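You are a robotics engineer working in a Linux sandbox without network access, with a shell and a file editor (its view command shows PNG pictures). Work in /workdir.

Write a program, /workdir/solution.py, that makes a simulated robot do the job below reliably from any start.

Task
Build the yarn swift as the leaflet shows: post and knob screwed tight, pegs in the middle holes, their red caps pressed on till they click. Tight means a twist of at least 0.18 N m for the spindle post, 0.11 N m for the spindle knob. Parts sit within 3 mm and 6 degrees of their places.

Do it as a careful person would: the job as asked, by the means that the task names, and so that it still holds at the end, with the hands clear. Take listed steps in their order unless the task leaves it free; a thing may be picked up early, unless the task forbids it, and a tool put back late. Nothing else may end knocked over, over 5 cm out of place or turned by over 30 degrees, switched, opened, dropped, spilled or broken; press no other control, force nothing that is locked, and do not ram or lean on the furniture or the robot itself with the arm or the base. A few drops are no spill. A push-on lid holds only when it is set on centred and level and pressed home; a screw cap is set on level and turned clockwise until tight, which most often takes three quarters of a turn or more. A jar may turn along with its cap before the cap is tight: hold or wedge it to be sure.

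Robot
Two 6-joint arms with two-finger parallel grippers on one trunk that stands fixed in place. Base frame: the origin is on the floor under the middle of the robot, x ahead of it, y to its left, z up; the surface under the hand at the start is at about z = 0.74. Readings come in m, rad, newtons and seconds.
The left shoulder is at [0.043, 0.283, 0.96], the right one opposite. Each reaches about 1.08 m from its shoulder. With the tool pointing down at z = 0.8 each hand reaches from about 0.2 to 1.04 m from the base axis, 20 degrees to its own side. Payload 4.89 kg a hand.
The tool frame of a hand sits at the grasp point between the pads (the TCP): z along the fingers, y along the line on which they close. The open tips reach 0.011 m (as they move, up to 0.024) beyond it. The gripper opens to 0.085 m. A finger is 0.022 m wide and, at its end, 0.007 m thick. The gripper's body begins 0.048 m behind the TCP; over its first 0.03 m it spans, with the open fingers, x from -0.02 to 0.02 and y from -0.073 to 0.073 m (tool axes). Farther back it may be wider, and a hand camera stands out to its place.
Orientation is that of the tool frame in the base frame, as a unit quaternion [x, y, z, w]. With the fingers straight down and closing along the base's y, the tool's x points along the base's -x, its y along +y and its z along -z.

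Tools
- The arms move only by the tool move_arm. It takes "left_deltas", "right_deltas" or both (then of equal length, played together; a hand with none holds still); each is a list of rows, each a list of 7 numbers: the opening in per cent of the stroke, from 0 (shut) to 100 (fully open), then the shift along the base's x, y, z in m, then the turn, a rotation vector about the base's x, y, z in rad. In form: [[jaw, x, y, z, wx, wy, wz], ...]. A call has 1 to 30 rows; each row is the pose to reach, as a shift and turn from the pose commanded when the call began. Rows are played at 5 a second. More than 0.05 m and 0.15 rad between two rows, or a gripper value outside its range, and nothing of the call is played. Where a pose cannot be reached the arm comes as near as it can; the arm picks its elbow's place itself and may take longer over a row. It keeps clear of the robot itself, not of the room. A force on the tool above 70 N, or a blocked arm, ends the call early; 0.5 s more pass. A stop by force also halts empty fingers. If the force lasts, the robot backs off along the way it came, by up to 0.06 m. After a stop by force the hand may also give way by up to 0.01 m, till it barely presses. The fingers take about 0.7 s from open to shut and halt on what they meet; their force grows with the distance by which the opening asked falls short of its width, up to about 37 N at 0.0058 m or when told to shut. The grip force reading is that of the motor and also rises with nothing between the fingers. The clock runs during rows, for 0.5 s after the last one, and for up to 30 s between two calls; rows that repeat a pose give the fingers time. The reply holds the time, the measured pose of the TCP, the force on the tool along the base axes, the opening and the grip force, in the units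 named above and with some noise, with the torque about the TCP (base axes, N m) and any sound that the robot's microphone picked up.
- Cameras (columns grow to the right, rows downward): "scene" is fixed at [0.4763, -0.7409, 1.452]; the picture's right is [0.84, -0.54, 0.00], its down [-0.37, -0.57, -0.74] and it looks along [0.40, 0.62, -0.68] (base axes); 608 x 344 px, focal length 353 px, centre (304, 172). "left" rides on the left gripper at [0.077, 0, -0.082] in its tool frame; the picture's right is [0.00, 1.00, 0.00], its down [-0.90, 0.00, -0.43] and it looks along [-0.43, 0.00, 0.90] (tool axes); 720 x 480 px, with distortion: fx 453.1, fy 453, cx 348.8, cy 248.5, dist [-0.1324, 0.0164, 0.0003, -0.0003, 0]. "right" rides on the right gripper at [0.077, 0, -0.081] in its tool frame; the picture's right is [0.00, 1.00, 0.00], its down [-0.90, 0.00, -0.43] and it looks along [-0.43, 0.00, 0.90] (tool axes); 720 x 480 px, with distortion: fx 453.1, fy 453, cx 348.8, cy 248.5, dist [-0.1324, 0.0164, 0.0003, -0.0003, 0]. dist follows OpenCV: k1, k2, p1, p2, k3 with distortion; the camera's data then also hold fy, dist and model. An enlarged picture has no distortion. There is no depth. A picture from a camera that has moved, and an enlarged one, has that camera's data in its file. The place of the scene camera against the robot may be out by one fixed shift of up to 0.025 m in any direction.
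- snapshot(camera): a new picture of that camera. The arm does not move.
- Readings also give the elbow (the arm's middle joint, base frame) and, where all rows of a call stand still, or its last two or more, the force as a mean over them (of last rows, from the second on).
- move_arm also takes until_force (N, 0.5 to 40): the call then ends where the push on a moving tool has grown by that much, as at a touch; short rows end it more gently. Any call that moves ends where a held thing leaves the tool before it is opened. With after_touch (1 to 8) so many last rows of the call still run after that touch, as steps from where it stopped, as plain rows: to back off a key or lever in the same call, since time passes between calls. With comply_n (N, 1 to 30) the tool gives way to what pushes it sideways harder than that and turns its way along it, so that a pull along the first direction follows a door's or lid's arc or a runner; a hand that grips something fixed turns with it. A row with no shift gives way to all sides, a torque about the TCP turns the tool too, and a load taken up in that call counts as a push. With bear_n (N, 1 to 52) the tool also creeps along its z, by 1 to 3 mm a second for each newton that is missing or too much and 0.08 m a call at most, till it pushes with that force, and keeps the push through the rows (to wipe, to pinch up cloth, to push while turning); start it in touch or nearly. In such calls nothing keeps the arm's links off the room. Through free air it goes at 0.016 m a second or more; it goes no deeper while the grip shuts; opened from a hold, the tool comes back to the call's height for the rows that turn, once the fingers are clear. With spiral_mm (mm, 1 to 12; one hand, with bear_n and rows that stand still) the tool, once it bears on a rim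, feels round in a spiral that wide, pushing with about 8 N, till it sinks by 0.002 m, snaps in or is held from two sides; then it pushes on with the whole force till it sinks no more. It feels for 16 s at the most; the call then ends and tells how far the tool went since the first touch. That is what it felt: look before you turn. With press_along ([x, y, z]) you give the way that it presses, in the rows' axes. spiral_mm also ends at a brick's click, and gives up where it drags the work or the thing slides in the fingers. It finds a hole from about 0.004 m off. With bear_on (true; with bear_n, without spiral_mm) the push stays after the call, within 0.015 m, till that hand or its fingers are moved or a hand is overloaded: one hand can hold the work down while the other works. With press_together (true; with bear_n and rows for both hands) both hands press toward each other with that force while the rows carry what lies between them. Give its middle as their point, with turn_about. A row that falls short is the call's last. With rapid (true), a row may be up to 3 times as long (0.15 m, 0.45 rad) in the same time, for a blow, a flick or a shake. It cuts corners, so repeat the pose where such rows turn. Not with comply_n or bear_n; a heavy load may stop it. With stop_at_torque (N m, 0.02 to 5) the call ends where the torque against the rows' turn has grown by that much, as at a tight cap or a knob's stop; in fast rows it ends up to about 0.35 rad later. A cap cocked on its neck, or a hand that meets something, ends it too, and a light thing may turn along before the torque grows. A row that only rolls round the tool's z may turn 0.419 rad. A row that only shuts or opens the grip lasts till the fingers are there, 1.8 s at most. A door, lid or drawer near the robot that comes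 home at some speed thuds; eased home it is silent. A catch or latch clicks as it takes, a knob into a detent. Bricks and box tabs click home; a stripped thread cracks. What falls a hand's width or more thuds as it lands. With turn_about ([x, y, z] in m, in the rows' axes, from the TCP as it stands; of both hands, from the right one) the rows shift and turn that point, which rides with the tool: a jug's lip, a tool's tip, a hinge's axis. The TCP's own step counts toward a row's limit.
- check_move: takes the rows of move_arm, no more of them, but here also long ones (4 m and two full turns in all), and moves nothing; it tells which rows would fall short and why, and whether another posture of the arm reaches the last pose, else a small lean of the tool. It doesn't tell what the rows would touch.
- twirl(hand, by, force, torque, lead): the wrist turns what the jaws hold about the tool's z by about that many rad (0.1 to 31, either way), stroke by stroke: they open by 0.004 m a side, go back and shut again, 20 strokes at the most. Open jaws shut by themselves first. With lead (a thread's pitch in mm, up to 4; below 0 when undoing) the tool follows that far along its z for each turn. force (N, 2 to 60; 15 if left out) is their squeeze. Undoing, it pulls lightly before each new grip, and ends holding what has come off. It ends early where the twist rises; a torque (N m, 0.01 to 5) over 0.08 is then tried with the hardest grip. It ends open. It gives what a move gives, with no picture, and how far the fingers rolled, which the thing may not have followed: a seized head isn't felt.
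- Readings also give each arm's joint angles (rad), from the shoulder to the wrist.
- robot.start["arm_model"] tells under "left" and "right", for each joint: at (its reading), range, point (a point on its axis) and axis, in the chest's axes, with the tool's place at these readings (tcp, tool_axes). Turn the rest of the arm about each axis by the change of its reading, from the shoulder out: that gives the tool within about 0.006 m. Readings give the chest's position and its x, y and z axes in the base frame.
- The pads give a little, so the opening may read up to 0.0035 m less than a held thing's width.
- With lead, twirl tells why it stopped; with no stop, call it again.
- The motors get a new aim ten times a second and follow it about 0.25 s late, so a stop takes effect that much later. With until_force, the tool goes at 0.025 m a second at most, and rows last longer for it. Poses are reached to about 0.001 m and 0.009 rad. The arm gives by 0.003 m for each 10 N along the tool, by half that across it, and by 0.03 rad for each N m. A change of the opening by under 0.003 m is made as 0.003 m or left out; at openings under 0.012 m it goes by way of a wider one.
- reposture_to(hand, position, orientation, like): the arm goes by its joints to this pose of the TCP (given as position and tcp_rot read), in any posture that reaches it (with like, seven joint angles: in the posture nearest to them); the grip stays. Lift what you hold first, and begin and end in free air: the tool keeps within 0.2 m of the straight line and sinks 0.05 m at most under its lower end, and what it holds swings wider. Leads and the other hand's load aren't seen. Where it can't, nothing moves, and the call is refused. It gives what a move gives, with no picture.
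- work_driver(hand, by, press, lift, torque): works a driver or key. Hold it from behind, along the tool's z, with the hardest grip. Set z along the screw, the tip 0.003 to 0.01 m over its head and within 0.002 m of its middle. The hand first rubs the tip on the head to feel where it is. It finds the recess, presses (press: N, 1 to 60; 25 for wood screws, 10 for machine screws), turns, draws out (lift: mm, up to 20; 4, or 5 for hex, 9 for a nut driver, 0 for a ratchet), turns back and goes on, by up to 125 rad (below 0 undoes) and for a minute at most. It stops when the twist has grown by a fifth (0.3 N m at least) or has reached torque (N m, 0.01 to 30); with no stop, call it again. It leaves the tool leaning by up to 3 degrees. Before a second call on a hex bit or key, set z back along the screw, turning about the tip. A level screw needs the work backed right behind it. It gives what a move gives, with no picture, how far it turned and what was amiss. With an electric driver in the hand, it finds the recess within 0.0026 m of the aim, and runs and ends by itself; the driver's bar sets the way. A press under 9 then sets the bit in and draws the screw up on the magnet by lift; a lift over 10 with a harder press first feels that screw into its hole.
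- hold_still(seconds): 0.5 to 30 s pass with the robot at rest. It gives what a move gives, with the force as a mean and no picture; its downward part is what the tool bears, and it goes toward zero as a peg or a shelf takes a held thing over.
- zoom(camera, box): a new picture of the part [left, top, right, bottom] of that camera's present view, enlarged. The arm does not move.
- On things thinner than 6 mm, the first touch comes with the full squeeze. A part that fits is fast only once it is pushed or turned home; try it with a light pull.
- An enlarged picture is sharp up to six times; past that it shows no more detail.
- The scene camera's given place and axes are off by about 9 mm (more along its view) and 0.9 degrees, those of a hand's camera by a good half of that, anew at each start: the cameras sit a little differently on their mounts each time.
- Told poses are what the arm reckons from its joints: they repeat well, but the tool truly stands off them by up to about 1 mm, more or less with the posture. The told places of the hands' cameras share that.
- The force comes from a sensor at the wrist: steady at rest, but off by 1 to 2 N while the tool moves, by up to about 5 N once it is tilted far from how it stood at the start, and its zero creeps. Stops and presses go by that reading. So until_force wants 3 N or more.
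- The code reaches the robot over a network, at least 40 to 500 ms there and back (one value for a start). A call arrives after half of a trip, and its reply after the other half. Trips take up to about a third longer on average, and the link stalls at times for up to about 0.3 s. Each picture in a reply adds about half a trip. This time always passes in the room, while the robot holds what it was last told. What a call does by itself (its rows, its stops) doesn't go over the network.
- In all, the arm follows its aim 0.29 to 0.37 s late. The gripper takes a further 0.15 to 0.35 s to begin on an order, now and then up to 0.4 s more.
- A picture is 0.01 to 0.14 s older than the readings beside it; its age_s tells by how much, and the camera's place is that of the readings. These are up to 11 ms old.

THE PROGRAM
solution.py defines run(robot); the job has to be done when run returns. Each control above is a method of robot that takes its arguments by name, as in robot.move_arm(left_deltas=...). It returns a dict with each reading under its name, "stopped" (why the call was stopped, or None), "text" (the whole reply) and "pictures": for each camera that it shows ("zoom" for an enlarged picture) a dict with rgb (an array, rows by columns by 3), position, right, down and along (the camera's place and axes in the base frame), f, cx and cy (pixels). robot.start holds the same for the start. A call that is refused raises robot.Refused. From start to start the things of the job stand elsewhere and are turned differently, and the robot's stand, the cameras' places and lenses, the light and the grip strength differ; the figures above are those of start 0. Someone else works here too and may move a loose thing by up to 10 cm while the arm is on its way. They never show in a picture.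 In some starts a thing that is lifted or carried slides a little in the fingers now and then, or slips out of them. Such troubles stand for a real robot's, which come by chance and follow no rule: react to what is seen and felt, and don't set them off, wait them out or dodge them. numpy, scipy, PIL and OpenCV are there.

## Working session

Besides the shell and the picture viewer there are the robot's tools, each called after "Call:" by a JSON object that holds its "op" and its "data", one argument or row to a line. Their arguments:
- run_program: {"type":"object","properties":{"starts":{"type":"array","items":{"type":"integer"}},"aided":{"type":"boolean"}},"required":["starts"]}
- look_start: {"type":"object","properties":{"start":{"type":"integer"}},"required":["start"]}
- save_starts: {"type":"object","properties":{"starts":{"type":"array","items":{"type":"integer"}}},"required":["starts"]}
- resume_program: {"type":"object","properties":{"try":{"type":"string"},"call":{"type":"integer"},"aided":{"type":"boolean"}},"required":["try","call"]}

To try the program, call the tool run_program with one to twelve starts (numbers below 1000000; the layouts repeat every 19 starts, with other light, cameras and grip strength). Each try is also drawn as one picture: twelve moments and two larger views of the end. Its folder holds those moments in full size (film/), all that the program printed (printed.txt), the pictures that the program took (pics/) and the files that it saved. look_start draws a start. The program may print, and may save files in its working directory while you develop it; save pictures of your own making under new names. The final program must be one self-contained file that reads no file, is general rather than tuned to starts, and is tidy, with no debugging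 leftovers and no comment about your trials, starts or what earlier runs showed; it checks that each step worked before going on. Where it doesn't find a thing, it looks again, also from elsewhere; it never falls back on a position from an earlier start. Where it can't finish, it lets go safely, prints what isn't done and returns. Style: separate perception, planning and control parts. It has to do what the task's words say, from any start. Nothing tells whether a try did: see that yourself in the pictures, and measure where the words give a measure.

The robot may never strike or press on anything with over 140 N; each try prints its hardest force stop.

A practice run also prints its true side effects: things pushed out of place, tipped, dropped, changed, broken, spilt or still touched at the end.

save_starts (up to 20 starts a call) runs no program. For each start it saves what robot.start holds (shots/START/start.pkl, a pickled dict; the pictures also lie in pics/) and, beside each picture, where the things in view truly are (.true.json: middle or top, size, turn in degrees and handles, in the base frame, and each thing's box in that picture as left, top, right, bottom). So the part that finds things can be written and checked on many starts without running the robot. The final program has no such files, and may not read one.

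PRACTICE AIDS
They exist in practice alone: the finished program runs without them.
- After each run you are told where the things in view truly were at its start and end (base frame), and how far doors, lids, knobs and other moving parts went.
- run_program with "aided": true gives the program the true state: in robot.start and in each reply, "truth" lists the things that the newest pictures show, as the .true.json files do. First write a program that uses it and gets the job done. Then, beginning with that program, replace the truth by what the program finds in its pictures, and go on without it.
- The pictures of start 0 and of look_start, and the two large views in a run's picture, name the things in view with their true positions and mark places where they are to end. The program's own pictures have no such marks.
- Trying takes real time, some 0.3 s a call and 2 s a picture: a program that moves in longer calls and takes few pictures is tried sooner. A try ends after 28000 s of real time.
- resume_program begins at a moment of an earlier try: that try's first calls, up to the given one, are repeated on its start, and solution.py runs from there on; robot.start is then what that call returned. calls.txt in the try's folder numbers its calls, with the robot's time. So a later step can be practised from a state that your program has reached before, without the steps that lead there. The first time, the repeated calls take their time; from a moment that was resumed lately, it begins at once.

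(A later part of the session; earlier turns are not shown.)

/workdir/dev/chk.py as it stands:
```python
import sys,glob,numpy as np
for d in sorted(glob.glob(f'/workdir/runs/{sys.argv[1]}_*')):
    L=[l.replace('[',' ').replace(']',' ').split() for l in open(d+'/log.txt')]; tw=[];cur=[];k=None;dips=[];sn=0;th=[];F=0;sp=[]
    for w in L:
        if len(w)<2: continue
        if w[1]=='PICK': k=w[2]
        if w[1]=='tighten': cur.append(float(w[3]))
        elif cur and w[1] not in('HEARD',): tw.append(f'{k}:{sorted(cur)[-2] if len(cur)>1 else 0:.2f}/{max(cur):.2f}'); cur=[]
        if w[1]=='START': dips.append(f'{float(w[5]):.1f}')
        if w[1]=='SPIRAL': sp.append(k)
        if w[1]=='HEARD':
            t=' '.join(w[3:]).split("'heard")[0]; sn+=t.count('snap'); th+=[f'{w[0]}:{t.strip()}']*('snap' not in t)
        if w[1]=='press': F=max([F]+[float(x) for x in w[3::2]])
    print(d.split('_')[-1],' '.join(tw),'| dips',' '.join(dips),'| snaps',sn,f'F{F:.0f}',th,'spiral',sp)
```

```bash
cd /workdir && ls && cat exp/p59.py && ls runs | tail -15
```

```text
build.sh
dev
exp
final.sh
final_v1.py
pics
res.sh
resm.sh
runs
shots
solution.py
src
src_v1
src_v10
src_v11
src_v12
src_v13
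src_v2
src_v3
src_v4
src_v5
src_v6
src_v7
src_v8
src_v9
start0
tools.py
FORCE={}
A=-np.pi/4
PLAN={0:[('washer',2,(.1,A,.846)),('cap',2,(.07,A,.843))],
1:[],
2:[('washer',1,.75),('cap',3,.6)],
3:[('washer',1,.5),('knob',1,(.12,A,.840))],
4:[('washer',2,(.165,A,.846)),('knob',1,(.07,A,.840))],
6:[('spacer',1,.55),('cap',1,(.185,A,.843))],
9:[('washer',1,.4),('cap',3,.5),('cap',6,.3)],
12:[('washer',2,.9),('peg',3,.85)],
13:[('spacer',1,.55),('cap',3,.5)],
14:[('post',2,.9),('peg',2,.4),('cap',2,.4)],
15:[('washer',2,.5),('knob',1,.6),('cap',4,.5)],
16:[('lower arm',1,.4),('upper arm',1,.9),('peg',4,.55)]}
056_start40
056_start41
056_start42
058_start0
058_start1
058_start10
058_start11
058_start12
058_start13
058_start17
058_start18
058_start2
058_start5
058_start7
058_start8
```

Call:
{"op": "run_program", "data": {
  "starts": [0,1,2,3,4,6,9,12,13,14,15,16],
  "aided": true
}}

```text
start 0: the program ran to its end; ended at 1445 s after 606 calls; force stops 0; side effects: none; picture: runs/059_start0/film.png
truly, at the start (base frame, m): 
truly, at the end (base frame, m): studded foot bar middle [0.711, -0.056, 0.756], turned -120.0 degrees; cross foot bar middle [0.711, -0.056, 0.751], turned 150.0 degrees; swift arm middle [0.711, -0.057, 0.824], turned -135.0 degrees; swift arm middle [0.711, -0.057, 0.824], turned -45.0 degrees; brass washer middle [0.792, 0.024, 0.834], turned -107.0 degrees; yarn peg middle [0.755, -0.335, 0.793], turned -90.0 degrees; yarn peg middle [0.805, -0.335, 0.793], turned -90.0 degrees; yarn peg middle [0.855, -0.335, 0.793], turned -90.0 degrees; yarn peg middle [0.905, -0.335, 0.793], turned -90.0 degrees; spindle post middle [0.711, -0.056, 0.804], turned 155.0 degrees; spindle knob middle [0.989, 0.031, 0.752],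 turned 34.0 degrees; peg cap middle [0.691, 0.06, 0.75], turned -82.0 degrees; peg cap middle [0.719, -0.231, 0.75], turned -120.0 degrees; peg cap middle [0.785, -0.259, 0.75], turned -125.0 degrees; peg cap middle [0.949, -0.14, 0.75], turned 122.0 degrees
Looking again: the washer left the left hand
Looking again: the washer could not be gripped
Looking again: the washer could not be gripped
Looking again: the washer could not be gripped
Looking again: the washer could not be gripped
Looking again: the washer could not be gripped
Looking again: the washer could not be gripped
Looking again: the washer could not be gripped
Looking again: the washer could not be gripped
Looking again: the washer could not be gripped

start 1: the program ran to its end; ended at 1549 s after 734 calls; force stops 0; side effects: none; picture: runs/059_start1/film.png
truly, at the start (base frame, m): 
truly, at the end (base frame, m): studded foot bar middle [0.727, -0.097, 0.756], turned -109.0 degrees; cross foot bar middle [0.727, -0.097, 0.751], turned 161.0 degrees; swift arm middle [0.727, -0.097, 0.824], turned 71.0 degrees; swift arm middle [0.727, -0.097, 0.824], turned -20.0 degrees; brass washer middle [0.727, -0.097, 0.834], turned -114.0 degrees; yarn peg middle [0.681, -0.23, 0.866], turned -79.0 degrees; yarn peg middle [0.595, -0.05, 0.866], turned -65.0 degrees; yarn peg middle [0.859, -0.144, 0.866], turned -79.0 degrees; yarn peg middle [0.773, 0.035, 0.866], turned -65.0 degrees; spindle post middle [0.727, -0.097, 0.804], turned -178.0 degrees; spindle knob middle [0.727, -0.097, 0.849], turned 6.0 degrees; peg cap middle [0.681, -0.23, 0.918], turned -83.0 degrees; peg cap middle [0.773, 0.035, 0.918], turned 173.0 degrees; peg cap middle [0.859, -0.144, 0.918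], turned -89.0 degrees; peg cap middle [0.595, -0.05, 0.918], turned 163.0 degrees
Looking again: the post left the left hand
BUILT

start 2: the program ran to its end; ended at 2180 s after 910 calls; force stops 0; side effects: sw tip0 on the floor; picture: runs/059_start2/film.png
truly, at the start (base frame, m): 
truly, at the end (base frame, m): studded foot bar middle [0.709, -0.146, 0.756], turned 63.0 degrees; cross foot bar middle [0.709, -0.145, 0.751], turned 153.0 degrees; swift arm middle [0.71, -0.145, 0.824], turned -117.0 degrees; swift arm middle [0.709, -0.145, 0.824], turned -28.0 degrees; brass washer middle [0.71, -0.146, 0.834], turned -118.0 degrees; yarn peg middle [0.646, -0.27, 0.866], turned -87.0 degrees; yarn peg middle [0.834, -0.21, 0.867], turned -88.0 degrees; yarn peg middle [0.774, -0.02, 0.866], turned -72.0 degrees; spindle post middle [0.709, -0.146, 0.804], turned -173.0 degrees; spindle knob middle [0.709, -0.146, 0.849], turned 3.0 degrees; peg cap middle [0.646, -0.27, 0.919], turned 134.0 degrees; peg cap middle [0.834, -0.21, 0.92], turned -79.0 degrees; peg cap middle [0.774, -0.02, 0.919], turned 153.0 degrees
Looking again: the post left the left hand
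Looking again: the washer left the left hand
Looking again: the cap left the right hand
Looking again: a cap is missing
Looking again: a cap is missing
Looking again: a cap is missing

start 3: the program ran to its end; ended at 1513 s after 763 calls; force stops 0; side effects: none; picture: runs/059_start3/film.png
truly, at the start (base frame, m): 
truly, at the end (base frame, m): studded foot bar middle [0.72, -0.036, 0.756], turned 50.0 degrees; cross foot bar middle [0.72, -0.036, 0.751], turned 141.0 degrees; swift arm middle [0.72, -0.036, 0.824], turned -130.0 degrees; swift arm middle [0.72, -0.036, 0.824], turned -40.0 degrees; brass washer middle [0.72, -0.036, 0.834], turned -116.0 degrees; yarn peg middle [0.63, -0.143, 0.866], turned -70.0 degrees; yarn peg middle [0.827, -0.127, 0.866], turned -85.0 degrees; yarn peg middle [0.614, 0.055, 0.866], turned -56.0 degrees; yarn peg middle [0.81, 0.071, 0.866], turned -70.0 degrees; spindle post middle [0.72, -0.036, 0.804], turned 24.0 degrees; spindle knob middle [0.72, -0.036, 0.849], turned 126.0 degrees; peg cap middle [0.614, 0.055, 0.918], turned -144.0 degrees; peg cap middle [0.63, -0.143, 0.918], turned -61.0 degrees; peg cap middle [0.827, -0.127, 0.918], turned 43.0 degrees; peg cap middle [0.81, 0.071, 0.918], turned 21.0 degrees
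Looking again: the washer left the left hand
Looking again: the knob left the left hand
BUILT

start 4: the program ran to its end; ended at 1879 s after 897 calls; force stops 0; side effects: none; picture: runs/059_start4/film.png
truly, at the start (base frame, m): 
truly, at the end (base frame, m): studded foot bar middle [0.73, -0.121, 0.756], turned -116.0 degrees; cross foot bar middle [0.73, -0.121, 0.751], turned 155.0 degrees; swift arm middle [0.73, -0.121, 0.824], turned -116.0 degrees; swift arm middle [0.73, -0.121, 0.824], turned -27.0 degrees; brass washer middle [0.73, -0.12, 0.834], turned -161.0 degrees; yarn peg middle [0.669, -0.247, 0.866], turned -71.0 degrees; yarn peg middle [0.605, -0.058, 0.867], turned -57.0 degrees; yarn peg middle [0.855, -0.185, 0.865], turned -87.0 degrees; yarn peg middle [0.791, 0.005, 0.866], turned -71.0 degrees; spindle post middle [0.73, -0.121, 0.804], turned -6.0 degrees; spindle knob middle [0.73, -0.121, 0.849], turned -103.0 degrees; peg cap middle [0.855, -0.185, 0.917], turned -110.0 degrees; peg cap middle [0.605, -0.058, 0.919], turned 0.0 degrees; peg cap middle [0.669, -0.247, 0.918], turned -87.0 degrees; peg cap middle [0.791, 0.005, 0.918], turned 126.0 degrees
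Looking again: the washer left the left hand
Looking again: the washer could not be gripped
Looking again: the washer could not be gripped
Looking again: the washer could not be gripped
Looking again: the washer could not be gripped
Looking again: the knob left the right hand
BUILT

start 6: the program ran to its end; ended at 2042 s after 849 calls; force stops 0; side effects: none; picture: runs/059_start6/film.png
truly, at the start (base frame, m): 
truly, at the end (base frame, m): studded foot bar middle [0.731, -0.115, 0.756], turned 55.0 degrees; cross foot bar middle [0.731, -0.115, 0.751], turned -34.0 degrees; swift arm middle [0.732, -0.116, 0.824], turned 56.0 degrees; swift arm middle [0.731, -0.116, 0.824], turned -33.0 degrees; brass washer middle [0.731, -0.115, 0.834], turned -128.0 degrees; yarn peg middle [0.653, -0.231, 0.866], turned -79.0 degrees; yarn peg middle [0.614, -0.04, 0.867], turned -63.0 degrees; yarn peg middle [0.849, -0.191, 0.865], turned -78.0 degrees; yarn peg middle [0.81, 0.001, 0.866], turned -64.0 degrees; spindle post middle [0.731, -0.115, 0.804], turned 140.0 degrees; spindle knob middle [0.731, -0.115, 0.849], turned 27.0 degrees; peg cap middle [0.81, 0.001, 0.918], turned -70.0 degrees; peg cap middle [0.614, -0.04, 0.919], turned -18.0 degrees; peg cap middle [0.849, -0.192, 0.917], turned 173.0 degrees; peg cap middle [0.653, -0.231, 0.918], turned -108.0 degrees
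Looking again: the spacer left the left hand
Looking again: the cap left the right hand
Looking again: the cap lies another way
BUILT

start 9: the program ran to its end; ended at 2038 s after 954 calls; force stops 0; side effects: none; picture: runs/059_start9/film.png
truly, at the start (base frame, m): 
truly, at the end (base frame, m): studded foot bar middle [0.731, -0.043, 0.756], turned 67.0 degrees; cross foot bar middle [0.731, -0.043, 0.751], turned -22.0 degrees; swift arm middle [0.732, -0.043, 0.824], turned -114.0 degrees; swift arm middle [0.732, -0.043, 0.824], turned -25.0 degrees; brass washer middle [0.731, -0.043, 0.834], turned -115.0 degrees; yarn peg middle [0.674, -0.171, 0.866], turned -84.0 degrees; yarn peg middle [0.605, 0.016, 0.867], turned -55.0 degrees; yarn peg middle [0.86, -0.102, 0.866], turned -70.0 degrees; yarn peg middle [0.79, 0.084, 0.866], turned -69.0 degrees; spindle post middle [0.731, -0.043, 0.804], turned 159.0 degrees; spindle knob middle [0.731, -0.043, 0.849], turned -38.0 degrees; peg cap middle [0.79, 0.084, 0.918], turned -81.0 degrees; peg cap middle [0.674, -0.171, 0.918], turned 27.0 degrees; peg cap middle [0.605, 0.016, 0.919], turned -25.0 degrees; peg cap middle [0.86, -0.102, 0.917], turned 67.0 degrees
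Looking again: the washer left the left hand
Looking again: the cap left the right hand
Looking again: the cap lies another way
Looking again: the cap left the right hand
Looking again: the cap lies another way
Looking again: the cap could not be gripped
Looking again: the cap lies another way
Looking again: the cap lies another way
Looking again: the cap lies another way
BUILT

start 12: the program ran to its end; ended at 1722 s after 773 calls; force stops 0; side effects: sw peg2 on the floor; picture: runs/059_start12/film.png
truly, at the start (base frame, m): 
truly, at the end (base frame, m): studded foot bar middle [0.715, 0.003, 0.756], turned 48.0 degrees; cross foot bar middle [0.715, 0.003, 0.751], turned 139.0 degrees; swift arm middle [0.715, 0.002, 0.824], turned -132.0 degrees; swift arm middle [0.715, 0.002, 0.824], turned -42.0 degrees; brass washer middle [0.715, 0.003, 0.834], turned 16.0 degrees; yarn peg middle [0.621, -0.102, 0.866], turned -72.0 degrees; yarn peg middle [0.819, -0.092, 0.866], turned -72.0 degrees; yarn peg middle [0.113, 0.303, 0.008], turned -104.0 degrees; yarn peg middle [0.905, -0.235, 0.793], turned -90.0 degrees; spindle knob middle [0.715, 0.003, 0.849], turned 44.0 degrees; peg cap middle [0.776, 0.193, 0.75], turned 17.0 degrees; peg cap middle [0.773, -0.179, 0.75], turned -12.0 degrees; peg cap middle [0.892, -0.272, 0.75], turned 178.0 degrees; peg cap middle [0.72, -0.12, 0.75], turned -29.0 degrees
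Looking again: the washer left the left hand
Looking again: the washer could not be gripped
Looking again: the washer could not be gripped
Looking again: the washer could not be gripped
Looking again: the washer could not be gripped
Looking again: the washer could not be gripped
Looking again: the washer could not be gripped
Looking again: the washer could not be gripped
Looking again: the washer could not be gripped
Looking again: the washer could not be gripped

start 13: the program ran to its end; ended at 1965 s after 880 calls; force stops 0; side effects: none; picture: runs/059_start13/film.png
truly, at the start (base frame, m): 
truly, at the end (base frame, m): studded foot bar middle [0.73, -0.101, 0.756], turned 70.0 degrees; cross foot bar middle [0.73, -0.101, 0.751], turned -19.0 degrees; swift arm middle [0.73, -0.101, 0.824], turned -110.0 degrees; swift arm middle [0.73, -0.1, 0.824], turned -21.0 degrees; brass washer middle [0.73, -0.101, 0.834], turned -126.0 degrees; yarn peg middle [0.682, -0.233, 0.866], turned -80.0 degrees; yarn peg middle [0.599, -0.051, 0.866], turned -66.0 degrees; yarn peg middle [0.861, -0.15, 0.866], turned -81.0 degrees; yarn peg middle [0.778, 0.031, 0.866], turned -65.0 degrees; spindle post middle [0.73, -0.101, 0.804], turned 155.0 degrees; spindle knob middle [0.73, -0.101, 0.849], turned 105.0 degrees; peg cap middle [0.682, -0.233, 0.918], turned 104.0 degrees; peg cap middle [0.599, -0.051, 0.918], turned 36.0 degrees; peg cap middle [0.861, -0.15, 0.918], turned -105.0 degrees; peg cap middle [0.778, 0.031, 0.918], turned 114.0 degrees
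Looking again: the spacer left the left hand
Looking again: the cap left the left hand
Looking again: the cap lies another way
BUILT

start 14: the program ran to its end; ended at 2056 s after 894 calls; force stops 0; side effects: none; picture: runs/059_start14/film.png
truly, at the start (base frame, m): 
truly, at the end (base frame, m): studded foot bar middle [0.702, -0.035, 0.756], turned -120.0 degrees; cross foot bar middle [0.702, -0.035, 0.751], turned -30.0 degrees; swift arm middle [0.703, -0.035, 0.824], turned 60.0 degrees; swift arm middle [0.702, -0.036, 0.824], turned -30.0 degrees; brass washer middle [0.702, -0.036, 0.834], turned -121.0 degrees; yarn peg middle [0.632, -0.157, 0.866], turned -90.0 degrees; yarn peg middle [0.824, -0.106, 0.867], turned -75.0 degrees; yarn peg middle [0.857, -0.324, 0.81], turned -88.0 degrees; yarn peg middle [0.581, 0.034, 0.866], turned -60.0 degrees; spindle post middle [0.702, -0.035, 0.804], turned 85.0 degrees; spindle knob middle [0.702, -0.035, 0.849], turned -116.0 degrees; peg cap middle [0.66, -0.39, 0.75], turned -90.0 degrees; peg cap middle [0.808, -0.257, 0.75], turned 163.0 degrees; peg cap middle [0.732, -0.265, 0.75], turned -107.0 degrees; peg cap middle [1.038, -0.222, 0.75], turned 77.0 degrees
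Looking again: the upper base left the right hand
Looking again: the post left the right hand
Looking again: the peg left the right hand
Looking again: a peg is missing
Looking again: a peg is missing
Looking again: a peg is missing

start 15: the program ran to its end; ended at 2244 s after 1011 calls; force stops 0; side effects: none; picture: runs/059_start15/film.png
truly, at the start (base frame, m): 
truly, at the end (base frame, m): studded foot bar middle [0.734, -0.123, 0.756], turned 60.0 degrees; cross foot bar middle [0.734, -0.123, 0.751], turned -30.0 degrees; swift arm middle [0.734, -0.123, 0.824], turned 61.0 degrees; swift arm middle [0.734, -0.123, 0.824], turned 152.0 degrees; brass washer middle [0.734, -0.123, 0.834], turned 169.0 degrees; yarn peg middle [0.666, -0.246, 0.866], turned -74.0 degrees; yarn peg middle [0.612, -0.057, 0.867], turned -58.0 degrees; yarn peg middle [0.803, -0.001, 0.866], turned -179.0 degrees; yarn peg middle [0.858, -0.191, 0.866], turned -88.0 degrees; spindle post middle [0.734, -0.123, 0.804], turned -12.0 degrees; spindle knob middle [0.734, -0.123, 0.849], turned -150.0 degrees; peg cap middle [0.612, -0.057, 0.919], turned 68.0 degrees; peg cap middle [0.666, -0.246, 0.918], turned 162.0 degrees; peg cap middle [0.858, -0.191, 0.917], turned 152.0 degrees; peg cap middle [0.803, -0.001, 0.918], turned -96.0 degrees
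Looking again: the spacer could not be gripped
Looking again: the knob left the right hand
Looking again: the upper arm is not seen in its seat
Looking again: the washer left the left hand
Looking again: the peg left the right hand
Looking again: the cap left the right hand
BUILT

start 16: the program ran to its end; ended at 2720 s after 1149 calls; force stops 0; side effects: none; picture: runs/059_start16/film.png
truly, at the start (base frame, m): 
truly, at the end (base frame, m): studded foot bar middle [0.703, -0.034, 0.756], turned 64.0 degrees; cross foot bar middle [0.703, -0.034, 0.751], turned -25.0 degrees; swift arm middle [0.702, -0.035, 0.824], turned 157.0 degrees; swift arm middle [0.702, -0.035, 0.824], turned -114.0 degrees; brass washer middle [0.703, -0.035, 0.834], turned 161.0 degrees; yarn peg middle [0.141, -0.148, 0.053], turned -176.0 degrees; yarn peg middle [0.759, 0.093, 0.867], turned 19.0 degrees; yarn peg middle [0.645, -0.163, 0.865], turned 64.0 degrees; yarn peg middle [0.832, -0.09, 0.866], turned 172.0 degrees; spindle post middle [0.703, -0.034, 0.804], turned 157.0 degrees; spindle knob middle [0.703, -0.034, 0.849], turned 161.0 degrees; peg cap middle [0.645, -0.42, 0.75], turned -19.0 degrees; peg cap middle [0.901, -0.479, 0.75], turned -68.0 degrees; peg cap middle [0.87, -0.299, 0.75], turned -78.0 degrees; peg cap middle [0.811, -0.478, 0.75], turned 22.0 degrees
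Looking again: the lower arm left the left hand
Looking again: the upper arm left the right hand
Looking again: something is in the way to the post
Looking again: the peg left the right hand
Looking again: a peg is missing
Looking again: a peg is missing
Looking again: a peg is missing
```

```bash
cd /workdir && python3 dev/chk.py 059; for s in 0 4 12 14 16 2; do echo == $s; grep -n "TROUBLE\|DROP" runs/059_start$s/log.txt | cut -c1-200 | head -30; done
```

```text
start0 post:0.27/0.34 | dips  | snaps 0 F0 [] spiral ['upper', 'lower']
start1 post:0.28/0.30 knob:0.16/0.18 | dips 0.2 -0.0 0.2 0.3 0.6 0.3 0.1 0.3 | snaps 4 F17 [] spiral ['upper', 'lower']
start12 post:0.31/0.34 knob:0.16/0.17 | dips 0.4 0.3 | snaps 0 F0 ['769:thud, thud', '770:thud'] spiral ['upper', 'lower', 'upper']
start13 post:0.34/0.39 knob:0.16/0.19 | dips 0.2 0.2 0.6 0.6 0.1 -0.0 0.4 0.2 | snaps 4 F16 ['591:thud'] spiral ['upper']
start14 post:0.27/0.29 knob:0.17/0.18 | dips 0.1 0.2 0.5 0.3 | snaps 0 F0 ['600:thud'] spiral ['upper', 'lower']
start15 post:0.27/0.30 knob:0.16/0.17 | dips 0.4 0.6 0.3 0.4 0.7 0.2 0.8 1.0 | snaps 4 F17 ['416:thud', '606:thud', '844:thud'] spiral ['upper', 'upper', 'upper']
start16 post:0.29/0.31 knob:0.18/0.19 | dips 0.4 0.0 0.6 0.3 0.3 | snaps 0 F0 ['272:thud', '652:thud', '653:thud, thud'] spiral ['upper', 'upper']
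start2 post:0.26/0.34 knob:0.16/0.16 | dips 0.4 0.2 -0.0 0.4 -0.1 0.5 0.5 | snaps 0 F0 ['245:thud', '659:thud, thud, thud, thud'] spiral ['spacer', 'upper']
start3 post:0.27/0.29 knob:0.16/0.18 | dips 0.5 0.4 0.1 -0.1 0.7 0.6 0.1 0.8 | snaps 4 F17 ['218:thud'] spiral ['upper', 'lower']
start4 post:0.28/0.33 knob:0.16/0.16 | dips 0.2 0.4 0.4 0.1 0.3 0.3 0.5 0.1 | snaps 4 F16 [] spiral ['lower']
start6 post:0.26/0.26 knob:0.16/0.17 | dips 0.3 0.1 0.5 0.7 0.4 0.5 0.5 0.3 | snaps 4 F18 ['592:thud'] spiral ['upper', 'upper', 'upper']
start9 post:0.28/0.33 knob:0.17/0.17 | dips 0.4 0.3 0.6 0.6 0.3 -0.0 0.7 0.5 | snaps 4 F17 ['238:thud', '689:thud, thud'] spiral ['upper']
== 0
148:322 TROUBLE the washer left the left hand
170:351 TROUBLE the washer could not be gripped
192:377 TROUBLE the washer could not be gripped
213:405 TROUBLE the washer could not be gripped
236:435 TROUBLE the washer could not be gripped
257:461 TROUBLE the washer could not be gripped
278:491 TROUBLE the washer could not be gripped
299:517 TROUBLE the washer could not be gripped
320:547 TROUBLE the washer could not be gripped
341:575 TROUBLE the washer could not be gripped
364:603 TROUBLE the washer could not be gripped
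== 4
156:318 TROUBLE the washer left the left hand
177:347 TROUBLE the washer could not be gripped
198:375 TROUBLE the washer could not be gripped
220:403 TROUBLE the washer could not be gripped
242:431 TROUBLE the washer could not be gripped
280:484 TROUBLE the knob left the right hand
== 12
155:318 TROUBLE the washer left the left hand
176:346 TROUBLE the washer could not be gripped
197:373 TROUBLE the washer could not be gripped
218:400 TROUBLE the washer could not be gripped
239:427 TROUBLE the washer could not be gripped
260:454 TROUBLE the washer could not be gripped
281:482 TROUBLE the washer could not be gripped
302:510 TROUBLE the washer could not be gripped
323:537 TROUBLE the washer could not be gripped
344:565 TROUBLE the washer could not be gripped
469:770 TROUBLE the peg left the right hand
== 14
29:60 TROUBLE the upper base left the right hand
111:187 TROUBLE the post left the right hand
344:601 TROUBLE the peg left the right hand
740:773 TROUBLE a peg is missing
905:813 TROUBLE a peg is missing
1072:853 TROUBLE a peg is missing
1237:893 TROUBLE a peg is missing
== 16
133:273 TROUBLE the lower arm left the left hand
171:330 TROUBLE the upper arm left the right hand
210:386 TROUBLE something is in the way to the post
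380:653 TROUBLE the peg left the right hand
1604:1028 TROUBLE a peg is missing
1771:1068 TROUBLE a peg is missing
1938:1108 TROUBLE a peg is missing
2105:1148 TROUBLE a peg is missing
== 2
65:124 TROUBLE the post left the left hand
128:246 TROUBLE the washer left the left hand
396:660 TROUBLE the cap left the right hand
497:789 TROUBLE a cap is missing
526:829 TROUBLE a cap is missing
553:869 TROUBLE a cap is missing
580:909 TROUBLE a cap is missing
```

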